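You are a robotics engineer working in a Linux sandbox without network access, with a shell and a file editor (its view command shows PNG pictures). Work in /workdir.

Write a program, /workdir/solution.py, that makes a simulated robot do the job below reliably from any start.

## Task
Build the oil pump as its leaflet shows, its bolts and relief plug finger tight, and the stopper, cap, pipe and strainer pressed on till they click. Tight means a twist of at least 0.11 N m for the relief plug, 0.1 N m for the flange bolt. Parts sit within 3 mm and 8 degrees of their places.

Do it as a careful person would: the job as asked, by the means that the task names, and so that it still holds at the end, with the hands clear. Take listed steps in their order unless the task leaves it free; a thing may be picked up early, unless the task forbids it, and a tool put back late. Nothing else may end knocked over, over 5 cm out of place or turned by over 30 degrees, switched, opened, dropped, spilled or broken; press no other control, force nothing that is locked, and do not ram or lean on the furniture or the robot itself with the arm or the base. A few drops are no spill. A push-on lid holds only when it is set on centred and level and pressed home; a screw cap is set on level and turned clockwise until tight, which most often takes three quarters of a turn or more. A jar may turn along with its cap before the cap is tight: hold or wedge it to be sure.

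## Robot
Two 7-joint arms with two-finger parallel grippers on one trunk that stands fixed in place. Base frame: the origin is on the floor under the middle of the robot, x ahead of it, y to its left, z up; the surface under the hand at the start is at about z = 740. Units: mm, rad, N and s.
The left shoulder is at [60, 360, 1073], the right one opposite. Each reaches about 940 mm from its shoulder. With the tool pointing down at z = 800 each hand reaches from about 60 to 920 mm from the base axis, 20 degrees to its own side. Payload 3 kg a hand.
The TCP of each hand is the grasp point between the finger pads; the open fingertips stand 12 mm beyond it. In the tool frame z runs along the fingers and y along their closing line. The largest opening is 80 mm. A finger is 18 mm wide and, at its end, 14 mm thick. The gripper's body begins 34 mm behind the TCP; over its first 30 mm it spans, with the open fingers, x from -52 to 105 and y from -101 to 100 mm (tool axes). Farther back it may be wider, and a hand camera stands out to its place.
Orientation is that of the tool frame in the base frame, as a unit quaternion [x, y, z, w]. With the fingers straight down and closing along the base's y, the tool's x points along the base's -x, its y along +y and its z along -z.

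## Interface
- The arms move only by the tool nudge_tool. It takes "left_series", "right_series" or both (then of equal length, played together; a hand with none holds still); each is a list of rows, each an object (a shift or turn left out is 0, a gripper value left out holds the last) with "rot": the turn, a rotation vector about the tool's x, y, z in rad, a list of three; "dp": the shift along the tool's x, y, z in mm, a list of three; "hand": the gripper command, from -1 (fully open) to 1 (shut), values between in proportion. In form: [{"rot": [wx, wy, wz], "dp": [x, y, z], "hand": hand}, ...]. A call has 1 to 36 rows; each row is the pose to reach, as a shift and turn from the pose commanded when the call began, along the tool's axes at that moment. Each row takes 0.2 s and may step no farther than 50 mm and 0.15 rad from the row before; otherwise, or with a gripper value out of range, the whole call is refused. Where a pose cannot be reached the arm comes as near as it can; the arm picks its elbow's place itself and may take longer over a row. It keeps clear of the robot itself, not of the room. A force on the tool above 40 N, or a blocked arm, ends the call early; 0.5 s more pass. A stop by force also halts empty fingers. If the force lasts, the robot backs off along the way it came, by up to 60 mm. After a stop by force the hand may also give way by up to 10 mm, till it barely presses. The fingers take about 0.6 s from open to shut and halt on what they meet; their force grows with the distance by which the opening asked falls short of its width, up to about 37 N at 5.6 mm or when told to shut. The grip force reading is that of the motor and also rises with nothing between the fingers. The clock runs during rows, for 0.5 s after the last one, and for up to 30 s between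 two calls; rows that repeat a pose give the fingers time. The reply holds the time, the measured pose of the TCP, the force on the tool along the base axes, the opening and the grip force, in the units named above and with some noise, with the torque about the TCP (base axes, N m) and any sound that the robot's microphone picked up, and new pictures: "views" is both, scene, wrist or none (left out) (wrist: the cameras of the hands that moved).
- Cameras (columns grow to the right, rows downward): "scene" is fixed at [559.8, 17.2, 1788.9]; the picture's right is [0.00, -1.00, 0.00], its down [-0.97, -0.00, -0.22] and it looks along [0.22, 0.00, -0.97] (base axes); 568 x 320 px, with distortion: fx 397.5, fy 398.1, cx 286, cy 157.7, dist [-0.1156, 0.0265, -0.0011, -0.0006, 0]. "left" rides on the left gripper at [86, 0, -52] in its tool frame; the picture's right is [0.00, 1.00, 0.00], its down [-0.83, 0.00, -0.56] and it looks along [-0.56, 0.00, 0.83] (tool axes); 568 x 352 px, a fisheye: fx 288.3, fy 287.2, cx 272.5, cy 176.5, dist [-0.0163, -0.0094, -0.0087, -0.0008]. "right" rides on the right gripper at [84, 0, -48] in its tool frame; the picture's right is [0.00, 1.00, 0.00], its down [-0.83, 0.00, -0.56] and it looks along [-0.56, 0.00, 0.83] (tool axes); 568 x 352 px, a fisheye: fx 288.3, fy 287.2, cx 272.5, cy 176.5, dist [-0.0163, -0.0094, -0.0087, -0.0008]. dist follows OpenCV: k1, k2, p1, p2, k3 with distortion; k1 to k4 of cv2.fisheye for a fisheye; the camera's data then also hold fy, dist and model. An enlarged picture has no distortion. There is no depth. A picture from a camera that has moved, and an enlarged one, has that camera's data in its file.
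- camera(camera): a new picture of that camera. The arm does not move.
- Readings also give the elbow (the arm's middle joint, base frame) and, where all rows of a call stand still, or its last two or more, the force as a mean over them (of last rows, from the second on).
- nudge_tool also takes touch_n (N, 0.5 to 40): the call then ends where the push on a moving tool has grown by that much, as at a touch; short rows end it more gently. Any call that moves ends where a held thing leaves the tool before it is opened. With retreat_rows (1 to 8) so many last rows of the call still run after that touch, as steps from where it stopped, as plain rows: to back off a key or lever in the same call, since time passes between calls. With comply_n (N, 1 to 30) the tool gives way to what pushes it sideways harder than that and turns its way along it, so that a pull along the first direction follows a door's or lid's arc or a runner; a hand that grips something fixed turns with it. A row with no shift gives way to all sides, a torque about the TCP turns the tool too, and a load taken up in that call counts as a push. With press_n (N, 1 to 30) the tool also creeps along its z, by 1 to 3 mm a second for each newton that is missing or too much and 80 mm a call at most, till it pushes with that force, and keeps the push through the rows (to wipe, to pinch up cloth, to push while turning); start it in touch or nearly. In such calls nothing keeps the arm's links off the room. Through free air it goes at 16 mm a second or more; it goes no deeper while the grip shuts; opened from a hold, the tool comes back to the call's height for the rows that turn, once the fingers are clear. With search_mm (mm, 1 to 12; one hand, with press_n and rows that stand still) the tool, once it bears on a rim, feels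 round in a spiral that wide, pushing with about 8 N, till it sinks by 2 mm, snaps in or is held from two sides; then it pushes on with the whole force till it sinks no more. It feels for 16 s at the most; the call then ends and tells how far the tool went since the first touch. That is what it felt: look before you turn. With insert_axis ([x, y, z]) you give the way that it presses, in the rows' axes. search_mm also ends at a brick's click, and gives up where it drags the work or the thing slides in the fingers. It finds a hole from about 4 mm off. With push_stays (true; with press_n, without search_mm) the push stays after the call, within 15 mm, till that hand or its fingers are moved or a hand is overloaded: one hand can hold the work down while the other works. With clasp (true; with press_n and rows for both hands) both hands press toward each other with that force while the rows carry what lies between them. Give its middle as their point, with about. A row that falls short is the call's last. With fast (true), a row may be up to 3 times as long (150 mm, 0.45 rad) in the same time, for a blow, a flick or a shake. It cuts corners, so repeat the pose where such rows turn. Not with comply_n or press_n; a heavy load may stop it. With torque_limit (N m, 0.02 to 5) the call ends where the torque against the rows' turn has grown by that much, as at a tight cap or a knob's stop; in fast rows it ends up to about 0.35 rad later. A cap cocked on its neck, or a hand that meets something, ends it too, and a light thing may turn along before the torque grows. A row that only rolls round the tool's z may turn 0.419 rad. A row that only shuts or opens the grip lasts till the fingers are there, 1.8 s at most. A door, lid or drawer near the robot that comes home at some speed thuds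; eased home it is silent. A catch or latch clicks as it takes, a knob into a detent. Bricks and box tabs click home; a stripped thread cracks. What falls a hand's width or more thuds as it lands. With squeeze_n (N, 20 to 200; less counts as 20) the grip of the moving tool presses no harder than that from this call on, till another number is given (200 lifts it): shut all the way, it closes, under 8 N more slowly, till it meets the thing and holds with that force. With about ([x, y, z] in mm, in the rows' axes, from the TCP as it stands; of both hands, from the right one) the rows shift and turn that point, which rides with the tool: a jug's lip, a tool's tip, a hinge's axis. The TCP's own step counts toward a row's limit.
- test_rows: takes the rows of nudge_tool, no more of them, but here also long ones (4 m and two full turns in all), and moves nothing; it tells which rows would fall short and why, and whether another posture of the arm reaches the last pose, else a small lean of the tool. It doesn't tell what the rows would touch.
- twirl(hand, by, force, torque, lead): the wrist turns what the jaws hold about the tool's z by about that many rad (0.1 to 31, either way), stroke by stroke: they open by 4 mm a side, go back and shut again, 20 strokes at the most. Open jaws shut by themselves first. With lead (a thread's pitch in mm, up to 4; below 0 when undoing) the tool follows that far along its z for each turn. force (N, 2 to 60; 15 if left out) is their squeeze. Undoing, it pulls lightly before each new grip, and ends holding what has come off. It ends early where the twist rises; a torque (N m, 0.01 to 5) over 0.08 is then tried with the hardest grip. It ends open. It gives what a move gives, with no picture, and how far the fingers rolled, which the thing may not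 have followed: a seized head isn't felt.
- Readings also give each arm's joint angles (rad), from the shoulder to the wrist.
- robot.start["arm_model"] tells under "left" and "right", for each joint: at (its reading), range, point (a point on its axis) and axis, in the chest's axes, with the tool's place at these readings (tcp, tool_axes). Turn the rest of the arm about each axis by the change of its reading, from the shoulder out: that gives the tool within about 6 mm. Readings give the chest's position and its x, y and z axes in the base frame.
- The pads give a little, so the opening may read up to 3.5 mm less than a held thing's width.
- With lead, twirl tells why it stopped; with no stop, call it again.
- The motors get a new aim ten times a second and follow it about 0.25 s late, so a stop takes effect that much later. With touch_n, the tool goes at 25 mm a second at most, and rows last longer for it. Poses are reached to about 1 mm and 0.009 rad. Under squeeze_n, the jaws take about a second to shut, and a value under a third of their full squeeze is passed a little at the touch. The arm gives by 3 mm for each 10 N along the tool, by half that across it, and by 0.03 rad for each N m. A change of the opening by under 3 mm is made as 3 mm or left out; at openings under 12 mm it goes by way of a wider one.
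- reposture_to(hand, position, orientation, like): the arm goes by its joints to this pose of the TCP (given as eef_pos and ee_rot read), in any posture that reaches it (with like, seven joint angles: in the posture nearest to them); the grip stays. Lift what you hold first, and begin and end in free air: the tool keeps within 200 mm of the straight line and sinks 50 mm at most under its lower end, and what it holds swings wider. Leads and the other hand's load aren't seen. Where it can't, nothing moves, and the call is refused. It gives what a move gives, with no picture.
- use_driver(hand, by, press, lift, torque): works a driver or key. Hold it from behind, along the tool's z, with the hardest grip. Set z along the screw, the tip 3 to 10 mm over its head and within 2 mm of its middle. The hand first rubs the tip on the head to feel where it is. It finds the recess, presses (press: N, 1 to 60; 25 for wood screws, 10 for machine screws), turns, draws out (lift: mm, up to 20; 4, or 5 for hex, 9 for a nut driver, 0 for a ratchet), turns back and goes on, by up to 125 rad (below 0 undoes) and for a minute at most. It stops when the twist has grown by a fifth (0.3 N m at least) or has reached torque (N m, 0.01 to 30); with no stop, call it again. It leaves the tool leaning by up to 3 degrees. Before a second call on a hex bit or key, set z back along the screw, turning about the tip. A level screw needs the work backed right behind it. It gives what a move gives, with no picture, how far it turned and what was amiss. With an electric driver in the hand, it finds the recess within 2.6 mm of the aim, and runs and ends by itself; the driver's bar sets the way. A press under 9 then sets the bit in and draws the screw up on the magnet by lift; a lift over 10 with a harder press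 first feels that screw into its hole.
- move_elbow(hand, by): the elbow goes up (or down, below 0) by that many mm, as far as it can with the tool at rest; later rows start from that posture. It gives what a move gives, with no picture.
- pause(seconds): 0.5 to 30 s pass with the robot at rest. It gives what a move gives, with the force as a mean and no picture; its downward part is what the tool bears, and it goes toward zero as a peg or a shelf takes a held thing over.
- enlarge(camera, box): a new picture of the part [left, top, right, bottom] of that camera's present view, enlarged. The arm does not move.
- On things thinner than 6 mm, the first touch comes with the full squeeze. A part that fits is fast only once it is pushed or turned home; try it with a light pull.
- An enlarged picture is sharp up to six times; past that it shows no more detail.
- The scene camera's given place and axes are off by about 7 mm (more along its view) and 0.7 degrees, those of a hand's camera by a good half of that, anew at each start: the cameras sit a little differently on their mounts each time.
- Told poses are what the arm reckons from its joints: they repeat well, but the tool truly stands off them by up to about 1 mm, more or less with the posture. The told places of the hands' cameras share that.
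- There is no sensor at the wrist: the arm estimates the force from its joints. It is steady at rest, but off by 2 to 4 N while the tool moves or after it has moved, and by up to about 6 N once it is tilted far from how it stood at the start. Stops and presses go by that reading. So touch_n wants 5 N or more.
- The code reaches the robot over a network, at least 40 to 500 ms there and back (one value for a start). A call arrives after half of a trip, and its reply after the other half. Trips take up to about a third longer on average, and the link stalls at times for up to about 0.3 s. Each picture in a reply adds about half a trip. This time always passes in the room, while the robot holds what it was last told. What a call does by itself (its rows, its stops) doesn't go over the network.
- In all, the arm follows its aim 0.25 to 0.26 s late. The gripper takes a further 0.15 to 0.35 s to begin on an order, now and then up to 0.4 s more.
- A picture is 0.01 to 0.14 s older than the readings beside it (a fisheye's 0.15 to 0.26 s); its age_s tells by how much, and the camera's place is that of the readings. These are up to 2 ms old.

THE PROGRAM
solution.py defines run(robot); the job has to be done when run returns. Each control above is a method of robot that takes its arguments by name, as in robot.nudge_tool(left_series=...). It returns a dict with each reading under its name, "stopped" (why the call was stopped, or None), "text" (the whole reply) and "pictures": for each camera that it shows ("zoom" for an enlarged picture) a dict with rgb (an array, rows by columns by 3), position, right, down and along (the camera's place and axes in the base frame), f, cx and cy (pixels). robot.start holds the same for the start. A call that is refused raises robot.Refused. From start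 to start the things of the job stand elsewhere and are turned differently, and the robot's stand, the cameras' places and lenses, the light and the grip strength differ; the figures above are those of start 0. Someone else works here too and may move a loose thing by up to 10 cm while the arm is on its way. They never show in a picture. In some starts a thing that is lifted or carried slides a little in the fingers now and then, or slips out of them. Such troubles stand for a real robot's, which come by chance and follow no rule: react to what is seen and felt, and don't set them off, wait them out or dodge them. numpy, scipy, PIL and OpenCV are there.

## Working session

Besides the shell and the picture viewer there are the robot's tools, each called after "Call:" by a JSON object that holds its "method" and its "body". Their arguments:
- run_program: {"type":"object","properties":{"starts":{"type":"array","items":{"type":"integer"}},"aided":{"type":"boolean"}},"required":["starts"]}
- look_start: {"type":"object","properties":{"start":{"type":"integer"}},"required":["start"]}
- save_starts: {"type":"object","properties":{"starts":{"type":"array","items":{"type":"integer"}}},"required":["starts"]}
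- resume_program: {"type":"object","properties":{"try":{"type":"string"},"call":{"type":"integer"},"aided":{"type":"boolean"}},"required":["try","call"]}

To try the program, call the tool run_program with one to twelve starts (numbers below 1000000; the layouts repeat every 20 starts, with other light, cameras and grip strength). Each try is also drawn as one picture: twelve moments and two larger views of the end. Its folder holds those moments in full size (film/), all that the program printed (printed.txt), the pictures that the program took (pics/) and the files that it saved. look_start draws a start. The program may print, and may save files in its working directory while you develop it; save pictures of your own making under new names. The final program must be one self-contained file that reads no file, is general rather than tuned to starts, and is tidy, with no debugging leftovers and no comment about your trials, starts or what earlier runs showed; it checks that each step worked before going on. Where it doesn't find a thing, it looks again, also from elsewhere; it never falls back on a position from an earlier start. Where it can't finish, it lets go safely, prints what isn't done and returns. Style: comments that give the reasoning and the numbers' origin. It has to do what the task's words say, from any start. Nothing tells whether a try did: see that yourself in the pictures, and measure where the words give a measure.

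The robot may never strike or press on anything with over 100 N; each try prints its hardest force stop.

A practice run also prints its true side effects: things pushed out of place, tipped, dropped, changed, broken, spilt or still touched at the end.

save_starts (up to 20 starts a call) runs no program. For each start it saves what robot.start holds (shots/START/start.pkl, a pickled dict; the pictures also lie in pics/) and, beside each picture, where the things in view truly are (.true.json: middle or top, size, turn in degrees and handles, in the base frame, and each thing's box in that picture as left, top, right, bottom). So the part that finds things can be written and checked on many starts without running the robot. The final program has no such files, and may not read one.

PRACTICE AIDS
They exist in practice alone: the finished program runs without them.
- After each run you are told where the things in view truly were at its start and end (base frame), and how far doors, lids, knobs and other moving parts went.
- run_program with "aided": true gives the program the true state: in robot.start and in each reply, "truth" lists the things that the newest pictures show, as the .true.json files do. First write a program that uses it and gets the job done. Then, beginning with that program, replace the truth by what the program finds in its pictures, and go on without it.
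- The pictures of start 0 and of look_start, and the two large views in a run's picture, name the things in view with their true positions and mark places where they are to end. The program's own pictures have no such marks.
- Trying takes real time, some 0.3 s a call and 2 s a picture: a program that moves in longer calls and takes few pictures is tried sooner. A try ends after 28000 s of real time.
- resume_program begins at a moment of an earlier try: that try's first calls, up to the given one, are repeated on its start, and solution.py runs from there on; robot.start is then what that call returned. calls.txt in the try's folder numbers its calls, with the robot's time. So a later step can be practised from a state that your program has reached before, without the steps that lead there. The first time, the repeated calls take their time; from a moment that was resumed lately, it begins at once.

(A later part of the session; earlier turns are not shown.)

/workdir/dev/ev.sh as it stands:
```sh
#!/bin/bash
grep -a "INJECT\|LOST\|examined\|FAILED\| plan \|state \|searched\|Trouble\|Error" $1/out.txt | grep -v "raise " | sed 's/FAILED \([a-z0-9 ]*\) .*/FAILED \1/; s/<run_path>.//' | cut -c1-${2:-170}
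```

```bash
cd /workdir && dev/ev.sh runs/021_start53 150 | grep -v "state" | head -20; echo; dev/ev.sh runs/021_start56 150 | grep -v "state" | head -66
```

```text
[76 303s] short gear plan -19.97 left -29.96 4 [ 0.   0.  -4.4] 17.0 12 True [  0. -18.  20.] -30.0 4.0
[86 329s] INJECT short gear 13 17 [ 8.4 26.7 55. ]
[88 333s] LOST the short gear slipped out of the fingers [ 8.3 26.4 55.5]
[106 398s]   examined 0.43 [-151.3  -13.6   -5.6] 58.3 0.07 [-138.8  -13.6    8. ] 49.71 -178.49 T[115.   26.2   9. ] 68 -79.0
[112 413s]   examined 0.28 [-16.7  11.7  38.4] 60.96 0.24 [-15.3   3.1  29.4] 58.27 -138.42 T[ -5.2  -4.8 -15.5] 68 -79.0
[120 433s]   examined 0.23 [  9.3 -76.8 -40. ] 136.52 0.12 [ 11.5 -68.1 -31.9] 126.78 93.04 T[-16.7 101.8  16.5] 68 -79.0
[140 497s]   examined 0.48 [-22.7  19.8  -5.6] 64.28 0.31 [-25.1  23.4   1.4] 61.63 -11.7 T[ 43.5 -15.   11.1] 68 -79.0
[143 506s] FAILED short gear
Trouble: no hand reaches [ 34. -18.  22.]
[146 511s] FAILED long gear
AttributeError: 'NoneType' object has no attribute 'yaw'
[147 514s] dowel 1 plan -12.79 left -10.0 4 [0.  0.  4.6] 8.0 8 True [  0. -51.  15.] -50 4.0
[157 533s] INJECT dowel 1 1 24 [ -4.6 294.4   4.7]
[159 536s] LOST the dowel 1 slipped out of the fingers [ -4.6 294.4   4.8]
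[177 571s]   examined 0.76 [ -4.6 292.4 -23. ] 0.0 0.94 [ -4.6 293.9 -20.5] 0.0 0.0 T[ 0.1  0.  -0.8] 0 -90.0
[177 572s] dowel 1 plan -12.79 left -9.36 4 [0.  0.  4.6] 8.0 8 True [  0. -51.  15.] -50 4.0
[231 765s] dowel 2 plan -27.35 left -10.0 0 [0. 0. 4.] 8.0 8 True [ 0. 51. 15.] -20 -0.0
[289 1000s] relief plunger plan -9.94 left -10.0 15 [0.  0.  5.9] 8.0 14 True [  0. -96.  31.] -30 15.0
[299 1023s] INJECT relief plunger 15 22 [-96.5 -75.1   8. ]
[301 1026s] LOST the relief plunger slipped out of the fingers [-96.6 -75.1   7.8]

[79 348s] short gear plan -19.85 left -29.42 4 [ 0.   0.  -4.4] 17.0 12 True [  0. -18.  20.] -30.0 4.0
[100 397s] long gear plan -23.48 left -9.46 4 [ 0.   0.  -9.4] 22.0 12 True [ 0. 18. 60.] -10.61 4.0
[110 418s] INJECT long gear 5 12 [ 34.5 126.5  62.7]
[112 422s] LOST the long gear slipped out of the fingers [ 34.2 125.4  62.9]
[130 474s]   examined 0.67 [ 33.8 130.1  48. ] 0.0 0.67 [ 34.1 125.5  42. ] 0.0 0.0 T[-0.1 -0.3  0.1] 0 -91.0
[130 475s] long gear plan -23.69 left -20.51 0 [  0.   0. -10.] 22.0 12 True [ 0. 18. 60.] -20.61 -0.0
[153 523s] dowel 1 plan -12.66 left -10.0 4 [0.  0.  4.6] 8.0 8 True [  0. -51.  15.] -50 4.0
[208 697s] dowel 2 plan -18.45 left -10.0 4 [0.  0.  4.6] 8.0 8 True [ 0. 51. 15.] -90 4.0
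[260 863s] relief plunger plan -9.83 left -10.0 15 [0.  0.  5.9] 8.0 14 True [  0. -96.  31.] -30 15.0
[270 890s] INJECT relief plunger 16 22 [-90.8 -96.1   6.9]
[272 893s] LOST the relief plunger slipped out of the fingers [-90.6 -96.3   7.2]
[292 931s]   examined 0.59 [-93.7 -98.9 -22. ] 0.0 0.94 [-90.9 -96.3 -27.3] 0.0 0.0 T[-0.2  0.6 -0.7] 0 -105.0
[292 932s] relief plunger plan -23.62 right 21.78 4 [0.  0.  4.6] 8.0 14 True [  0. -96.  31.] 20 4.0
[314 986s] relief spring plan -9.67 left -10.0 15 [0.  0.  5.9] 8.0 12 True [  0. -96.  31.] -30 15.0
[326 1007s] INJECT relief spring 10 24 [-93.4  82.5  27.4]
[328 1010s] LOST the relief spring slipped out of the fingers [-93.4  82.6  27.1]
[346 1041s]   examined 0.3 [-87.2  89.  -37.9] 96.79 0.57 [-64.   95.5 -43.7] 100.07 17.01 T[ 0.8 -1.  -2.3] 90 -67.0
[346 1041s] relief spring plan 10.33 left -162.99 0 [0.  0.  6.6] 5.37 12.2 False [-136.3  -39.9  -43.6] -0.5 0
[363 1085s] LOST the relief spring had to be laid down for a better grip [-136.7  -39.7  -42.7]
[381 1116s]   examined 0.38 [-121.1  -41.1  -37.9] 97.21 0.53 [-138.4  -39.5  -41.2] 78.88 176.3 T[ 1.1  0.5 -0.6] 90 92.0
[381 1117s] relief spring plan 29.14 right 176.3 -35 [0. 0. 8.] 7.0 12 True [  0.  -96.   34.6] 30 43.88
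[406 1174s] relief plug plan -9.69 left 0.7 15 [0.  0.  4.4] 9.5 19 True [  0.  -96.   40.5] -30 15.0
[417 1194s] LOST the relief plug slipped out of the fingers [ -4.9 344.5   2.9]
[435 1231s]   examined 0.64 [ -4.  343.5 -24. ] 0.0 0.89 [ -4.1 344.7 -21.6] 0.0 0.0 T[ 0.2 -0.5 -0.4] 0 -92.0
[435 1231s] relief plug plan -9.67 left -1.82 15 [0.  0.  4.4] 9.5 19 True [  0.  -96.   40.5] -30 15.0
[457 1289s] gasket plan 33.34 right 90.61 12 [0.  0.  8.6] 5.0 38 True [0. 0. 7.] 90.0 12.0
[469 1318s] INJECT gasket 1 14 [-117.7 -219.9   -7.2]
[471 1322s] LOST the gasket slipped out of the fingers [-117.4 -219.9   -6. ]
[489 1347s]   examined 0.59 [ -84.3 -218.9  -42. ] 0.0 0.76 [ -85.  -219.1  -39.8] 0.0 0.0 T[-0.1  0.4 -0.1] 0 -90.0
[489 1348s] gasket plan 33.29 right 89.92 12 [0.  0.  8.6] 5.0 38 True [0. 0. 7.] 90.0 12.0
[513 1426s] cover plan 4.76 right -0.81 15 [0.  0.  2.9] 11.0 60 True [ 0.  0. 28.] -0.0 15.0
[524 1463s] INJECT cover 14 14 [ 0.4 -1.1 97.6]
[526 1469s] LOST the cover slipped out of the fingers [ 0.8 -1.  98. ]
[659 1677s] FAILED cover
Trouble: the cover is nowhere to be seen
[662 1686s] flange bolt 1 plan -27.1 left 0.41 0 [0.  0.  4.5] 7.5 13 True [-30.   48.   32.7] -20 -0.0
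[672 1722s] INJECT flange bolt 1 13 13 [-34.7  75.8  47.6]
[674 1725s] LOST the flange bolt 1 slipped out of the fingers [-34.9  78.   47.7]
[692 1762s]   examined 0.42 [-39.7  68.3 -22.5] 59.91 0.67 [-38.5  64.8 -26.3] 54.82 -100.73 T[-0.2 -0.1 -0.2] 55 -115.0
[692 1762s] flange bolt 1 plan 30.59 left -100.73 0 [0.  0.  9.3] 2.7 8.0 False [-139.4  107.1  -25.5] -168.62 0
[702 1823s] LOST the fingers met something at the flange bolt 1 [-38.5  64.8 -26.3]
[723 1863s]   examined 0.45 [-40.2  68.2 -22.5] 62.77 0.67 [-39.   65.3 -25.9] 55.2 -99.69 T[ 0.5 -0.7 -0.8] 55 -115.0
[723 1864s] flange bolt 1 plan 28.15 left -99.69 0 [0.  0.  8.7] 3.31 8.0 False [-139.5  107.1  -25.7] -168.62 0
[742 1978s] LOST the flange bolt 1 had to be laid down for a better grip [-139.8  108.   -26. ]
[761 2010s]   examined 0.39 [-154.   115.2  -10.8] 31.25 0.25 [-149.2  108.5  -25.6] 32.2 150.87 T[13.8  2.4 -2.1] 79 115.0
[767 2024s]   examined 0.32 [-147.4  104.5  -33.7] 75.87 0.69 [-144.3  102.1  -38.8] 77.64 -166.27 T[ 0.2 -0.  -0.3] 79 115.0
[767 2024s] flange bolt 1 plan 21.09 left -166.27 -50 [0.  0.  7.6] 7.0 13 True [-30.   48.   32.7] -20 27.64
[789 2091s] LOST the flange bolt 1 isn't in its seat [-30.  48.  25.]
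[810 2128s]   examined 0.27 [-90.  101.5  10.3] 81.41 0.02 [-58.3  77.8 -10. ] 82.88 -31.99 T[  9.4 -16.  -27.7] 104 72.0
[816 2141s]   examined 0.27 [-79.7  84.4 -10.8] 26.34 0.2 [-78.9  82.8 -18.7] 13.86 165.4 T[ 10.8 -10.5  -3.8] 104 72.0
[822 2153s]   examined 0.26 [-79.7  89.4 -10.8] 42.78 0.19 [-77.7  84.4 -22.8] 36.39 117.49 T[ 8.7 -3.7 -2.7] 104 72.0
[840 2185s]   examined 0.29 [-53.4  59.  -22.5] 68.93 0.29 [-79.3  80.  -41.5] 82.74 141.36 T[1.3 2.4 3.8] 104 72.0
[858 2216s]   examined 0.31 [-57.6 195.6 -33.7] 65.39 0.15 [-63.7 190.7 -22.8] 72.38 -165.59 T[-12.9  -4.7  -0.7] 0 -90.0
[864 2226s]   examined 0.3 [-109.2  194.   -33.7] 42.19 0.13 [-111.2  190.2  -22.6] 37.41 -126.2 T[-7.2 -8.8  8. ] 0 -90.0
[870 2236s]   examined 0.23 [-53.1 190.5 -33.7] 80.78 0.21 [-62.2 185.2 -23.4] 78.07 -107.53 T[ -3.1 -11.8  -1.8] 0 -90.0
[888 2269s]   examined 0.29 [-80.7  85.4 -33.7] 89.77 0.67 [-79.6  79.2 -43.2] 101.56 154.66 T[-0.4 -0.4 -0.3] 104 72.0
[888 2269s] flange bolt 1 plan -9.22 left -25.34 0 [0.  0.  6.6] 5.36 13 False [-142.6  -39.8  -43.1] -0.5 0
[904 2309s] LOST the flange bolt 1 had to be laid down for a better grip [-142.8  -39.6  -43.3]
[922 2341s]   examined 0.42 [-141.3  -46.4  -33.7] 77.56 0.68 [-137.8  -44.7  -38.8] 77.75 -173.6 T[ 0.3 -0.  -0.3] 79 84.0
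[922 2341s] flange bolt 1 plan 21.2 left -173.6 -50 [0.  0.  7.6] 7.0 13 True [-30.   48.   32.7] -20 27.75
[946 2418s] LOST the flange bolt 1 isn't in its seat [-30.  48.  25.]
[967 2456s]   examined 0.29 [-62.8 190.5 -22.5] 40.86 0.23 [-64.5 192.3 -20.7] 46.16 170.22 T[-8.2  0.1  4.2] 0 -90.0
[974 2467s]   examined 0.26 [-69.7  92.1 -10.8] 26.89 0.2 [-69.1  92.   -9.8] 30.25 129.69 T[ 10.3 -11.8 -12.6] 110 -133.0
[980 2477s]   examined 0.25 [-69.1  91.5 -10.8] 25.36 0.21 [-66.2  86.8 -24.1] 33.47 132.39 T[ 6.5 -6.3  1.2] 110 -133.0
[998 2509s]   examined 0.27 [-58.1 192.8 -22.5] 49.92 0.26 [-64.5 189.7 -15. ] 49.05 174.58 T[-9.   1.8 -2.2] 0 -90.0
[1004 2520s]   examined 0.27 [-67.7  77.4 -33.7] 74.78 0.3 [-66.7  78.4 -34.7] 63.76 163.14 T[-1.8 -0.5  4.7] 110 -133.0
```

```bash
cd /workdir && ls dev dev/src && wc -l dev/src/*.py && cat dev/build.sh && cat dev/src/a_head.py dev/src/b_shapes.py
```

```text
dev:
ba.py
base0.py
build.sh
cal5.pkl
dbg.py
ev.sh
geo.py
mock.py
mont.py
pics.py
r_21.py
r_all.py
sol.py
src
src_old
t1.py
t10.py
t11.py
t12.py
t13.py
t2.py
t3.py
t4.py
t5.py
t6.py
t7.py
t8.py
t9.py
tx.py
x_collect.py
x_data.py
x_lib.py
x_mech.py
x_run.py

dev/src:
a_head.py
b_shapes.py
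c_vision.py
d_arm.py
e_calib.py
f_kit.py
g_bench.py
h_job.py
  103 dev/src/a_head.py
  168 dev/src/b_shapes.py
  187 dev/src/c_vision.py
  172 dev/src/d_arm.py
   55 dev/src/e_calib.py
  119 dev/src/f_kit.py
  178 dev/src/g_bench.py
  435 dev/src/h_job.py
 1417 total
#!/bin/bash
# usage: build.sh [extra dev files]
cd /workdir; cat dev/src/*.py dev/dbg.py "$@" > solution.py; cat dev/src/*.py dev/dbg.py > dev/sol.py; python3 -c "import ast;ast.parse(open('solution.py').read())"
"""Builds the gear oil pump in the leaflet's order.

All lengths are in mm, angles in degrees, forces in N.  The kit's dimensions
were measured on enlarged pictures; where things stand is always taken from
the hand cameras, which are first calibrated on the pump body.
"""
import re
from dataclasses import dataclass, field
from functools import lru_cache
from itertools import product

import cv2
import numpy as np
from scipy.ndimage import maximum_filter1d
from scipy.optimize import least_squares
from scipy.spatial import ConvexHull
from scipy.spatial.transform import Rotation

UP = np.array([0.0, 0.0, 1.0])


class Trouble(Exception):
    """A step went wrong; the message says how."""


class Lost(Trouble):
    """A part isn't where it should be; it was last seen or held at near."""

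    def __init__(self, message, near):
        super().__init__(message)
        self.near = near


def vec(*values):
    return np.array(values, float)


def unit(v):
    return v / np.maximum(np.linalg.norm(v, axis=-1, keepdims=True), 1e-9)


def about_z(deg):
    c, s = np.cos(np.radians(deg)), np.sin(np.radians(deg))
    return np.array([[c, -s, 0], [s, c, 0], [0, 0, 1]])


def about_y(deg):
    c, s = np.cos(np.radians(deg)), np.sin(np.radians(deg))
    return np.array([[c, 0, s], [0, 1, 0], [-s, 0, c]])


def heading(deg):
    return about_z(deg)[:, 0]


def apart(a, b):
    """The level distance between two points."""
    return np.hypot(*(a[:2] - b[:2]))


def wrap(deg, period=360.0):
    return (deg + period / 2) % period - period / 2


@dataclass
class Pose:
    """Where a thing is: the middle of its top, and its axes."""
    at: np.ndarray
    axes: np.ndarray = field(default_factory=lambda: np.eye(3))

    def of(self, points):
        return np.asarray(points, float) @ self.axes.T + self.at

    def local(self, points):
        return (np.asarray(points, float) - self.at) @ self.axes

    def carry(self, inner):
        """A pose given in this one's frame, in the outer frame."""
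        return Pose(self.of(inner.at), self.axes @ inner.axes)

    def seen_from(self, frame):
        return Pose(frame.local(self.at), frame.axes.T @ self.axes)

    def shifted(self, way):
        return Pose(self.at + way, self.axes)

    def moved(self, step):
        """Shifted by step[:3] and turned by step[3:] (rad) in base axes."""
        return Pose(self.at + step[:3], Rotation.from_rotvec(step[3:]).as_matrix() @ self.axes)

    @property
    def yaw(self):
        return np.degrees(np.arctan2(self.axes[1, 0], self.axes[0, 0]))

    @property
    def lean(self):
        return np.degrees(np.arccos(np.clip(self.axes[2, 2], -1, 1)))

    @property
    def leans_to(self):
        return np.degrees(np.arctan2(self.axes[1, 2], self.axes[0, 2]))


# ------------------------------------------------------------------ shapes
# A shape is a set of edge points with their directions, in a frame whose
# origin is the middle of the thing's top.

def ring(radius, z, centre=(0, 0)):
    a = np.linspace(0, 2 * np.pi, int(np.clip(5 * radius, 24, 60)), endpoint=False)
    c, s = np.cos(a), np.sin(a)
    return np.column_stack([centre[0] + radius * c, centre[1] + radius * s, z + 0 * a, -s, c, 0 * a])


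def line(a, b, spacing=1.5):
    a, b = np.asarray(a, float), np.asarray(b, float)
    n = max(1, int(np.linalg.norm(b - a) / spacing))
    share = (np.arange(n)[:, None] + 0.5) / n
    return np.hstack([a + share * (b - a), np.tile(unit(b - a), (n, 1))])


def loop(corners, z, spacing=1.5):
    pts = [(x, y, z) for x, y in corners]
    return np.vstack([line(a, b, spacing) for a, b in zip(pts, pts[1:] + pts[:1])])


def toothed(count, half_tooth):
    """Outline with one tooth towards -y; half_tooth is (radius, half width), root first."""
    tooth = [(-w, -r) for r, w in half_tooth] + [(w, -r) for r, w in half_tooth[::-1]]
    return np.vstack([np.array(tooth) @ about_z(360 * k / count)[:2, :2].T for k in range(count)])


def hexagon(across_flats):
    """Flats towards +y and -y."""
    a = np.radians(np.arange(0, 360, 60))
    return across_flats / np.sqrt(3) * np.column_stack([np.cos(a), np.sin(a)])


class Turned:
    """A round part: (radius, z) corners from the top down, with an optional
    bore (rim radius, radius), a prism (outline, top z, bottom z) and the outline of its crown."""

    def __init__(self, profile, colour, bore=None, prism=None, period=None, crown=None):
        self.profile = np.array(profile, float)
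        self.colour, self.bore, self.prism, self.period = colour, bore, prism, period
        self.length = -self.profile[-1, 1]
        corners = list(profile)
        edges = [ring(r, z) for r, z in profile if not (prism and prism[2] <= z <= prism[1] + 1)]
        if crown is not None:
            edges.append(loop(crown, 0))
        if bore:
            edges += [ring(bore[0], 0), ring(bore[1], bore[1] - bore[0])]
        if prism:
            outline, top, bottom = prism
            reach = np.linalg.norm(outline, axis=1)
            corners += [(reach.max(), top), (reach.max(), bottom)]
            edges += [loop(outline, top), loop(outline, bottom, 3)]
            edges += [line((*p, top), (*p, bottom), 4) for p in outline[reach > reach.max() - 0.1]]
            rim = loop(outline, 0, 0.2)
            self.rim = np.arctan2(rim[:, 1], rim[:, 0]), np.hypot(rim[:, 0], rim[:, 1])
        self.corners = np.array(corners, float)
        self.radius = self.corners[:, 0].max()
        self.fixed = np.vstack(edges)
        depths = np.arange(0.5, self.length, 3)
        radii = np.interp(depths, -self.profile[:, 1], self.profile[:, 0])
        flank = [ring(r, -d)[::2, :3] for r, d in zip(radii, depths)]
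        self.skin = np.vstack([self.fixed[:, :3], *flank, (0, 0, -self.length)])
        # Points within the material, where the pictures should show its colour.
        self.core = np.vstack([ring((r + (bore[1] if bore else 0)) / 2, -d)[::3, :3] for r, d in zip(radii, depths)])

    def leans(self):
        """The angles from upright at which it can lie on a flat: sides of its hull that are under its middle."""
        points = np.vstack([self.corners, self.corners * (-1, 1)])
        hull, found = ConvexHull(points), []
        for ends, (nx, nz, _) in zip(hull.simplices, hull.equations):
            along = (points[ends] - (0, -self.length / 2)) @ (-nz, nx)
            if nx > 0.1 and np.ptp(along) > 6 and along.min() < 4 and along.max() > -4:
                found.append(np.degrees(np.arctan2(nx, -nz)))
        return found

    def holds(self, p):
        """Whether points lie more than 0.15 mm inside the material."""
        r, z = np.hypot(p[..., 0], p[..., 1]) + 0.15, p[..., 2]
        inside = (r < np.interp(-z, -self.profile[:, 1], self.profile[:, 0])) & (z < -0.15) & (z > 0.15 - self.length)
        if self.prism:
            rim = np.interp(np.arctan2(p[..., 1], p[..., 0]), *self.rim, period=2 * np.pi)
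            inside |= (r < rim) & (z < self.prism[1] - 0.15) & (z > self.prism[2] + 0.15)
        if self.bore:
            inside &= r - 0.3 > np.maximum(self.bore[1], self.bore[0] + z)
        return inside

    def edges(self, eye):
        """The corners and the flanks' outlines that can be seen from eye."""
        found = [self.fixed]
        for (r, z0), (r1, z1) in zip(self.profile, self.profile[1:]):
            if r == r1 and z0 - z1 > 2 and np.hypot(*eye[:2]) > r:
                side = np.arccos(r / np.hypot(*eye[:2]))
                for a in np.arctan2(eye[1], eye[0]) + vec(-side, side):
                    x, y = r * np.cos(a), r * np.sin(a)
                    found.append(line((x, y, z0), (x, y, z1), max(0.8, (z0 - z1) / 20)))
        e = np.vstack(found)
        sight = e[:, None, :3] + unit(eye - e[:, :3])[:, None] * np.geomspace(0.5, 70, 22)[:, None]
        return e[~self.holds(sight).any(1)]


class Plate:
    """The body's top, the gasket or the cover: one outline, different holes."""
    radius = 66
    _quarter = [(33, 59.5), (38, 57), (41.4, 51.5), (51.4, 4)]
    _half = _quarter + [(x, -y) for x, y in _quarter[::-1]]
    outline = _half + [(-x, y) for x, y in _half[::-1]]

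    def __init__(self, colour, length, holes, period=180, face_z=0.0, hole_drop=0.0, lobes=0.0, raised=()):
        self.colour, self.length, self.period = colour, length, period
        edges = [loop(self.outline, face_z, 3), *raised] + [ring(r, face_z - hole_drop, c) for c, r in holes]
        for y in (-GEAR_OFFSET, GEAR_OFFSET) if lobes else ():
            lobe = ring(lobes, face_z, (0, y))
            edges.append(lobe[lobe[:, 1] * y > 0])
        self.fixed = np.vstack(edges)
        self.core = np.array([(x, y, face_z) for x in (-35, -28, 28, 35) for y in (-36, -28, -20, 20, 28, 36)], float)
        underside = [loop(share * np.array(self.outline), -length, 8)[:, :3] for share in (1, 0.75, 0.5, 0.25)]
        self.skin = np.vstack([self.fixed[:, :3], *underside])

    def leans(self):
        return []

    def edges(self, eye):
        return self.fixed


# The pump's frame: origin in the middle of the body's top, y from the relief
# tower towards the long gear, x towards the outlet.
GEAR_OFFSET = 18
BOLT_HOLES = [(-30, 48), (30, -48), (30, 48), (-30, -48)]     # crosswise, as a flange is tightened
DOWEL_HOLES = [(0, -51), (0, 51)]
OUTLET, INLET, TOWER = (38, 0), (-38, 0), (0, -96)
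TABLE_Z = 740                                                 # given with the job
MAT, RAILS, BASE, TRAY, TOWER_TOP = -50, -42, -40, -36, 20.5    # levels in the pump's frame


def plate_holes(bolt, dowel, port=None):
    return ([(c, bolt) for c in BOLT_HOLES] + [(c, dowel) for c in DOWEL_HOLES]
            + [(c, port) for c in (OUTLET, INLET) if port])


GEAR_TEETH = toothed(9, [(12.6, 1.7), (17.8, 2.3), (21.4, 0.8)])
BOSS = [(12 * np.cos(a), 12 * np.sin(a) + np.sign(np.sin(a)) * GEAR_OFFSET)
        for a in np.radians(np.r_[0.1:180:22.47, 180.1:360:22.47])]
BODY = Plate("pale", 40, plate_holes(4.2, 4.1, 7.95), hole_drop=0.5, lobes=22.7)
TOWER_SHAPE = Turned([(13.4, 0), (14, -0.6), (14, -14)], "pale", bore=(8.4, 7.2))
GASKET = Plate("cyan", 2, plate_holes(4.7, 4.3, 7.9), lobes=22)
COVER = Plate("pale", 26, plate_holes(4.5, 4.2), period=360, face_z=-14,
              raised=[loop(BOSS, 0), ring(6.3, 0, (0, GEAR_OFFSET)), ring(5.9, -11, OUTLET), ring(7.9, -11, INLET)])
LONG_GEAR = Turned([(5, 0), (6, -1), (6, -91), (5, -92)], "pale", prism=(GEAR_TEETH, -60, -82), period=40)
SHORT_GEAR = Turned([(5, 0), (6, -1), (6, -51), (5, -52)], "pale", prism=(GEAR_TEETH, -20, -42), period=40)
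DOWEL = Turned([(3, 0), (4, -1), (4, -20), (3, -21)], "dark")
PLUNGER = Turned([(5.9, 0), (7, -1.1), (7, -21), (6, -22)], "yellow")
SPRING = Turned([(5.6, 0), (6.1, -0.7), (6.1, -22.3), (5.6, -23)], "green", bore=(4.4, 4.2))
PLUG = Turned([(8.8, 0), (8.8, -11), (11.5, -12), (11.5, -14), (7, -14.1), (7, -20)], "yellow",
              prism=(hexagon(19), -0.6, -11), period=60, crown=hexagon(17.8))
BOLT = Turned([(5.9, 0), (5.9, -8.8), (8.5, -9.4), (8.5, -11), (4, -11.1), (4, -36)], "yellow",
              prism=(hexagon(13), -0.6, -8.8), period=60, crown=hexagon(11.8))
STOPPER = Turned([(7.9, 0), (9, -1.1), (9, -12), (5.8, -12.1), (5.8, -19)], "red")
COLLAR = Turned([(10.4, 0), (11, -0.6), (11, -10)], "yellow", bore=(7.2, 6.2))
SPROCKET = Turned([(18, 0), (18, -11)], "dark", bore=(7.1, 6.2),
                  prism=(toothed(18, [(18.2, 1.8), (21.7, 0.7)]), 0, -11), period=20)
CAP = Turned([(9, 0), (10, -1), (10, -3), (10, -14)], "yellow")
PIPE = Turned([(6.6, 0), (7.7, -1.1), (7.7, -57), (10.5, -57.1), (10.5, -59.5), (7.7, -59.6), (7.7, -68)],
              "pale", bore=(5.3, 5.2))
STRAINER = Turned([(21.4, 0), (22.4, -1), (22.4, -8), (22.4, -11), (11, -11.1), (11, -23)], "pale")
```

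```bash
cd /workdir && cat dev/src/c_vision.py dev/src/d_arm.py
```

```text
# ------------------------------------------------------------------ vision

def ramp(value, low, high):
    return np.clip((value - low) / (high - low), 0, 1)


def colour_share(rgb, colour):
    """How well pixels (0 to 255) pass for one of the kit's colours, 0 to 1."""
    hue, sat, val = np.moveaxis(cv2.cvtColor(np.float32(rgb) / 255, cv2.COLOR_RGB2HSV), -1, 0)
    if colour == "pale":
        return ramp(sat, 0.38, 0.25) * ramp(val, 0.15, 0.3)
    if colour == "dark":
        return ramp(val, 0.55, 0.3) * ramp(sat * val, 0.1, 0.06)
    middle, width = {"red": (0, 18), "yellow": (46, 20), "green": (135, 30), "cyan": (190, 18)}[colour]
    least = 0.36 if colour == "green" else 0.18        # the mat is green too, but duller than the spring
    return ramp(abs(wrap(hue - middle)), width + 10, width) * ramp(sat, least, least + 0.14)


class View:
    """One picture, placed in a frame; fix corrects the told camera (shift, then turn, in its own axes)."""

    def __init__(self, picture, fix, frame):
        self.picture = picture
        u, _, vt = np.linalg.svd(np.column_stack([picture[k] for k in ("right", "down", "along")]))
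        self.told = Pose(np.array(picture["position"], float), u @ vt).seen_from(frame)
        self.rgb = np.float32(picture["rgb"])
        self.soft = cv2.GaussianBlur(self.rgb, (0, 0), 0.8)
        self.correct(fix)

    def correct(self, fix):
        self.camera = self.told.carry(Pose(np.zeros(3)).moved(fix))
        return self

    def pixels(self, points):
        return lens(self.picture, self.camera.local(points))

    def shows(self, px, margin=1):
        return ((px > margin) & (px < np.array(self.rgb.shape[1::-1]) - 1 - margin)).all(-1)

    def sample(self, px, image=None):
        px = np.float32(px)
        return cv2.remap(self.soft if image is None else image, px[..., 0], px[..., 1],
                         cv2.INTER_LINEAR, borderMode=cv2.BORDER_REPLICATE)

    def per_mm(self, point):
        return self.picture["f"] / np.linalg.norm(point - self.camera.at)

    def layers(self, corner, size, z, colour):
        """The picture laid onto a level square, one pixel a mm, rows along x: edge directions
        (as doubled angles, so that light on dark counts like dark on light) and the colour's share."""
        x, y = np.meshgrid(corner[0] + np.arange(size), corner[1] + np.arange(size), indexing="ij")
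        px = self.pixels(np.stack([x, y, np.full(x.shape, z)], -1))
        blur = 0.35 * self.per_mm(vec(x.mean(), y.mean(), z))
        plan = self.sample(px, cv2.GaussianBlur(self.rgb, (0, 0), blur))
        gx, gy = np.gradient(plan, axis=(0, 1))
        xx, yy, xy = (cv2.GaussianBlur(g.sum(2), (0, 0), 0.7) for g in (gx * gx, gy * gy, gx * gy))
        strength = xx + yy + 150            # slopes under 12 grey levels a mm count for little
        layers = np.dstack([(xx - yy) / strength, 2 * xy / strength, colour_share(plan, colour)])
        return np.float32(layers * self.shows(px)[..., None])

    def seek_edges(self, edges, reach):
        """Looks across each edge point for the nearest strong change of colour.
        Gives where it lies, the direction of the search and whether there is one."""
        px = self.pixels(edges[:, :3])
        if not len(px):
            return px, px, np.zeros(0, bool)
        along = unit(self.pixels(edges[:, :3] + 0.1 * edges[:, 3:]) - px)
        across = along[:, ::-1] * (-1, 1)
        steps = np.arange(-reach - 1, reach + 1.1, 0.5)
        track = px[:, None] + steps[:, None] * across[:, None]
        strips = [self.sample(track + k * along[:, None]) for k in (-1, 0, 1)]
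        mean = sum(strips) / 3
        slope = np.linalg.norm(mean[:, 2:] - mean[:, :-2], axis=2)
        sideways = np.linalg.norm(strips[2] - strips[0], axis=2)[:, 2:-2] / 2
        a, b, c, steps = slope[:, :-2], slope[:, 1:-1], slope[:, 2:], steps[2:-2]
        # An edge is a peak of the slope, above the grain, that runs within 30 degrees of the model's.
        peak = (b >= a) & (b >= c) & (b > 4) & (sideways < 0.6 * b)
        row, k = np.arange(len(px)), np.argmax(peak * b * np.exp(-1.5 * (steps / reach) ** 2), 1)
        a, b, c = a[row, k], b[row, k], c[row, k]
        offset = steps[k] + 0.25 * (a - c) / np.minimum(a - 2 * b + c, -1e-3)
        found = peak[row, k] & self.shows(px, reach)
        return px + (offset * found)[:, None] * across, across, found


def lens(picture, local):
    """Pixels of points in the camera's axes, for a fisheye or an enlarged picture."""
    if picture.get("model") == "fisheye":
        r = np.maximum(np.hypot(local[..., 0], local[..., 1]), 1e-6)
        angle = np.minimum(np.arctan2(r, local[..., 2]), 1.3)
        scale = angle * np.polyval([*picture["dist"][3::-1], 1], angle ** 2) / r
    else:
        scale = 1 / np.maximum(local[..., 2], 1)
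    focal = vec(picture["f"], picture.get("fy", picture["f"]))
    return local[..., :2] * scale[..., None] * focal + (picture["cx"], picture["cy"])


def visible(view, shape, pose, depth):
    """The edges that the shape shows in this pose, down to depth below its top."""
    e = shape.edges(pose.local(view.camera.at))
    e = e[e[:, 2] > -depth - 0.3]
    return np.hstack([pose.of(e[:, :3]), e[:, 3:] @ pose.axes.T])


def scan(view, shape, poses, half, depth=np.inf, count=1):
    """Slides the shape, as it looks in each of the poses, up to half (mm) either way on the level.
    Gives the best places as (score, pose)."""
    eye, middle = view.camera.at, np.round(np.mean([p.at[:2] for p in poses], 0))
    pad = int(max(shape.radius, shape.length * 0.7)) + 16
    layers, scores = {}, []
    for pose in poses:
        edges, core = visible(view, shape, pose, depth), pose.of(shape.core[shape.core[:, 2] > -depth])
        level = 2 * round(np.median(edges[:, 2]) / 2)
        if level not in layers:
            layers[level] = view.layers(middle - half - pad, 2 * (half + pad) + 1, level, shape.colour)

        def flat(p):
            return (eye + (p - eye) * (level - eye[2]) / (p[:, 2:] - eye[2]))[:, :2] - middle + pad

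        def cells(p):
            return tuple(np.clip(np.round(p), 0, 2 * pad).astype(int).T)
        # What lies far off the level would shift against the rest as the shape slides.
        edges, core = edges[abs(edges[:, 2] - level) < 15], core[abs(core[:, 2] - level) < 15]
        at = flat(edges[:, :3])
        dx, dy = unit(flat(edges[:, :3] + 0.1 * edges[:, 3:]) - at).T
        doubled = np.column_stack([dy * dy - dx * dx, -2 * dx * dy, 0 * dx])
        # Every direction weighs about the same, or any long straight edge would pass for a lying pin.
        weight = 1 / (len(at) / 20 + (np.maximum(doubled @ doubled.T, 0) ** 2).sum(1))
        around = (at + 3 * unit(at - at.mean(0)))[ConvexHull(at).vertices]
        stencil = np.zeros((2 * pad + 1, 2 * pad + 1, 3), np.float32)
        np.add.at(stencil, cells(at), doubled * weight[:, None] / weight.sum())
        np.add.at(stencil, cells(flat(core)), vec(0, 0, 0.5 / len(core)))
        np.add.at(stencil, cells(around), vec(0, 0, -0.25 / len(around)))
        scores.append(cv2.matchTemplate(layers[level], stencil, cv2.TM_CCORR))
    best, which = np.max(scores, 0), np.argmax(scores, 0)
    places = []
    for _ in range(count):
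        i, j = np.unravel_index(np.argmax(best), best.shape)
        pose = poses[which[i, j]]
        places.append((best[i, j], pose.shifted((i - half, j - half, 0))))
        cv2.circle(best, (int(j), int(i)), max(12, int(shape.radius)), -1, -1)
    return places


def fit(views, shape, pose, free, depth=np.inf, reaches=(2.0, 1.2, 0.7, 0.4)):
    """Moves the shape onto the edges of the pictures.  free lists the coordinates that may
    change (0 to 2 shifts, 3 to 5 turns); reaches are the search widths in mm.
    Gives the share of the shape's edges that the pictures bear out, and the pose."""
    basis = np.diag([1, 1, 1, *[1 / shape.radius] * 3])[list(free)]
    for reach in reaches:
        pairs = []
        for view in views:
            e = visible(view, shape, pose, depth)
            seen, across, found = view.seek_edges(e, max(1.5, reach * view.per_mm(pose.at)))
            pairs.append((view, pose.local(e[found, :3]), seen[found], across[found]))

        def misses(x):
            now = pose.moved(x @ basis)
            return np.concatenate([((v.pixels(now.of(p)) - seen) * across).sum(1) / v.per_mm(pose.at)
                                   for v, p, seen, across in pairs] + [0.05 * x])
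        pose = pose.moved(least_squares(misses, np.zeros(len(basis)), loss="cauchy", f_scale=reach / 3,
                                        max_nfev=12).x @ basis)
    return support(views, shape, pose, depth), pose


def best(scored):
    """The entry with the highest first member."""
    return max(scored, key=lambda entry: entry[0])


def support(views, shape, pose, depth=np.inf):
    """Share of the edges that lie within 0.3 mm (0.7 pixels at least) of one in the pictures."""
    hits = []
    for view in views:
        e = visible(view, shape, pose, depth)
        near = max(0.7, 0.3 * view.per_mm(pose.at))
        seen, _, found = view.seek_edges(e, near + 1)
        hits.append(found & (np.linalg.norm(seen - view.pixels(e[:, :3]), axis=1) < near))
    hits = np.concatenate(hits)
    return hits.mean() if len(hits) else 0.0


def tint(view, shape, pose, depth=np.inf):
    """How much of the shape's inside has its colour in the picture."""
    px = view.pixels(pose.of(shape.core[shape.core[:, 2] > -depth]))
    return (colour_share(view.sample(px[None]), shape.colour) * view.shows(px)).mean()


# ------------------------------------------------------------------ arms

def attitude(yaw, tilt):
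    """Tool axes: fingers down, the camera looking towards yaw, then the fingertips swung
    that way by tilt.  The pads stay vertical, so upright parts can be held at any tilt."""
    return about_z(yaw) @ about_y(-tilt) @ np.diag([-1.0, 1, -1])


def finger_drop(tilt):
    """How far the lowest corner of a finger (12 beyond the TCP, 18 wide) lies under the TCP."""
    return 12 * np.cos(np.radians(tilt)) + 9 * abs(np.sin(np.radians(tilt)))


def grip_order(gap):
    return {} if gap is None else dict(hand=float(np.clip(1 - gap / 40, -1, 1)))


class Arm:
    """One arm with its camera.  It reckons in the base frame at first, and after its calibration in
    the pump's frame as its own joints and camera measure it, which takes out their steady errors."""

    def __init__(self, robot, side):
        self.robot, self.side = robot, side
        self.outward = 1 if side == "left" else -1
        model = robot.start["arm_model"][side]
        shoulder, elbow, wrist, last = np.array(model["point"])[[1, 3, 5, 6]]
        self.shoulder = shoulder + robot.start["chest position"]
        self.stretch = np.linalg.norm(elbow - shoulder) + np.linalg.norm(wrist - elbow)
        self.wrist_aside = np.linalg.norm(np.cross(wrist - last, model["axis"][6]))
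        self.wrist_back = abs((wrist - model["tcp"]) @ model["axis"][6])
        self.frame, self.fix = Pose(np.zeros(3)), np.zeros(6)
        self.clicked, self.settled = False, True
        self.read(robot.start)
        self.wide = robot.start["pictures"][side]
        self.mount = View(self.wide, self.fix, self.frame).told.seen_from(self.tool)

    def rebase(self, frame):
        self.frame, self.shoulder = frame, frame.local(self.frame.of(self.shoulder))
        self.read(self.reply)

    def read(self, reply):
        def get(name):
            return np.array(reply[f"{self.side}_{name}"], float)
        self.tool = Pose(get("eef_pos"), Rotation.from_quat(get("ee_rot")).as_matrix()).seen_from(self.frame)
        self.gap, self.force, axes = float(get("finger_gap")), get("wrist_force") @ self.frame.axes, self.tool.axes
        # The last joint tells which way round the hand has come to its yaw.
        rough = self.bearing(self.at) + self.outward * np.degrees(get("joint angles")[6])
        self.yaw = rough + wrap(np.degrees(np.arctan2(-axes[0, 1], axes[1, 1])) - rough)
        self.tilt = np.degrees(np.arctan2(axes[:, 2] @ heading(self.yaw), -axes[2, 2]))
        self.clicked |= bool(re.search("heard.*(snap|click)", reply.get("text", "")))
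        self.reply = reply
        return reply

    @property
    def at(self):
        return self.tool.at.copy()

    def bearing(self, point):
        return np.degrees(np.arctan2(*(point - self.shoulder)[1::-1]))

    def spare_reach(self, at, yaw, tilt):
        """How far the arm is from being stretched; negative where the wrist can't turn so far."""
        if not -105 < self.outward * (self.bearing(at) - yaw) < 190:      # the last joint's range, less 15 degrees
            return -1.0
        along = attitude(yaw, tilt)[:, 2]
        v = at - self.wrist_back * along - self.shoulder
        return self.stretch - np.hypot(np.linalg.norm(np.cross(v, along)) - self.wrist_aside, v @ along)

    def send(self, rows, **options):
        self.settled = False
        return self.read(self.robot.nudge_tool(**{f"{self.side}_series": rows}, **options))

    def turn_to(self, yaw, tilt):
        return Rotation.from_matrix(self.tool.axes.T @ attitude(yaw, tilt)).as_rotvec()

    def follow(self, stations, gap=None, step=40, **options):
        """Moves through stations (x, y, z, yaw, tilt) at step mm a row.  Gives why it was stopped, or None."""
        path = [np.r_[self.at, self.yaw, self.tilt]]
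        for station in stations:
            way = station - path[-1]
            count = int(max(np.linalg.norm(way[:3]) / step, np.hypot(*way[3:]) / 8.2)) + 1     # 0.15 rad a row
            path += list(np.linspace(path[-1], station, count + 1)[1:])
        # Twenty rows to a call keep its turn under half a circle, where a rotation vector is unambiguous.
        for chunk in np.array_split(path[1:], (len(path) + 18) // 20):
            rows = [dict(dp=self.tool.local(p[:3]).tolist(), rot=self.turn_to(*p[3:]).tolist(), **grip_order(gap))
                    for p in chunk]
            first = np.array(rows[0]["rot"])        # longer than planned if the tool stands askew
            lead_in = np.linspace(0, 1, int(np.linalg.norm(first) / 0.149) + 2)[1:-1]
            reply = self.send([dict(rot=(share * first).tolist()) for share in lead_in] + rows, **options)
            if reply["stopped"] or "out of reach" in reply["text"]:
                break
        return reply["stopped"]

    def move(self, at, yaw=None, tilt=None, **options):
        return self.follow([np.r_[at, self.yaw if yaw is None else yaw, self.tilt if tilt is None else tilt]],
                           **options)

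    def go(self, at, yaw=None, tilt=None, **options):
        """A straight move through free air that has to arrive."""
        for _ in range(2):
            stopped = self.move(at, yaw, tilt, **options)
            if not stopped and np.linalg.norm(self.at - at) < 6:
                return
        raise Trouble(f"the {self.side} hand didn't get to {np.round(at)}: {stopped or 'out of reach'}")

    def park(self):
        """Goes up, then aside to where neither the other arm nor its camera's view is hindered."""
        rest = self.frame.local(vec(620, 300 * self.outward, 960))
        if apart(self.at, rest) > 10:
            self.go(vec(*self.at[:2], max(self.at[2], rest[2] - 30)))
            self.go(rest, -self.frame.yaw, 0, gap=80)

    def shift(self, way, count=1, **options):
        """Shifts the tool's aim, whatever load holds the tool itself off it."""
        return self.send([dict(dp=(share * way @ self.tool.axes).tolist())
                          for share in np.linspace(0, 1, count + 1)[1:]], **options)["stopped"]

    def roll(self, yaw, sink=0.0, **options):
        """Rolls about the tool's own axis, at the 0.419 rad a row that this allows, and sinks along it."""
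        turn = np.radians(self.yaw - yaw)
        return self.send([dict(rot=[0, 0, share * turn], dp=[0, 0, share * sink])
                          for share in np.linspace(0, 1, int(abs(turn) / 0.418) + 2)[1:]], **options)["stopped"]

    def trim(self, at, yaw, tilt, tolerance=0.45):
        """Small corrections until the tool stands within the tolerance.  Friction in the joints
        leaves it some 0.3 mm off its aim at random, so only part of each error is taken up."""
        for attempt in range(4):
            miss, turn = at - self.at, self.turn_to(yaw, tilt)
            if np.hypot(*miss[:2]) < tolerance + 0.08 * attempt and abs(miss[2]) < 1 and np.linalg.norm(turn) < 0.01:
                return
            gain = 0.9 if np.linalg.norm(miss) > 1.5 else 0.6
            self.send([dict(dp=(gain * miss @ self.tool.axes).tolist(), rot=(0.6 * turn).tolist())])

    def grip(self, gap, **options):
        self.send([grip_order(gap)] * 2, **options)

    def push(self, force, down_to):
        """Presses straight down in small steps until there is a click, the force is reached or
        the TCP is down to that height.  The arm gives outward as well as upward (0.12 mm/N), which
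        would cock a pin in its hole, so each step also draws back and takes up any side force."""
        start, idle, outward = self.at, self.force, heading(self.bearing(self.at))
        for _ in range(24):
            load = self.force - idle
            DEBUG("    push", self.at - start, load)
            if self.clicked or load[2] > force or self.at[2] < down_to:
                break
            side = 0.7 * (start - self.at + 0.15 * load) - 0.45 * outward
            if self.shift(vec(*side[:2], -1.8)):
                break

    def settle(self):
        """The arm follows its aim 0.25 s late and a picture is up to 0.26 s older than its
        camera's told place, so the half second at the end of a move isn't enough."""
        if not self.settled:
            self.read(self.robot.pause(seconds=0.5))
        self.settled = True

    def look(self):
        self.settle()
        return View(self.robot.camera(camera=self.side)["pictures"][self.side], self.fix, self.frame)

    def zoom(self, point, half):
        """An enlarged picture of what lies within half (mm) of point."""
        self.settle()
        local = self.tool.carry(self.mount).carry(Pose(np.zeros(3)).moved(self.fix)).local(point)
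        size = np.array(self.wide["rgb"].shape[1::-1])
        reach = np.clip(self.wide["f"] * half / np.linalg.norm(local), 30, 170)
        middle = np.clip(lens(self.wide, local), reach, size - reach)
        box = [int(v) for v in (*(middle - reach), *(middle + reach))]
        return View(self.robot.enlarge(camera=self.side, box=box)["pictures"]["zoom"], self.fix, self.frame)
```

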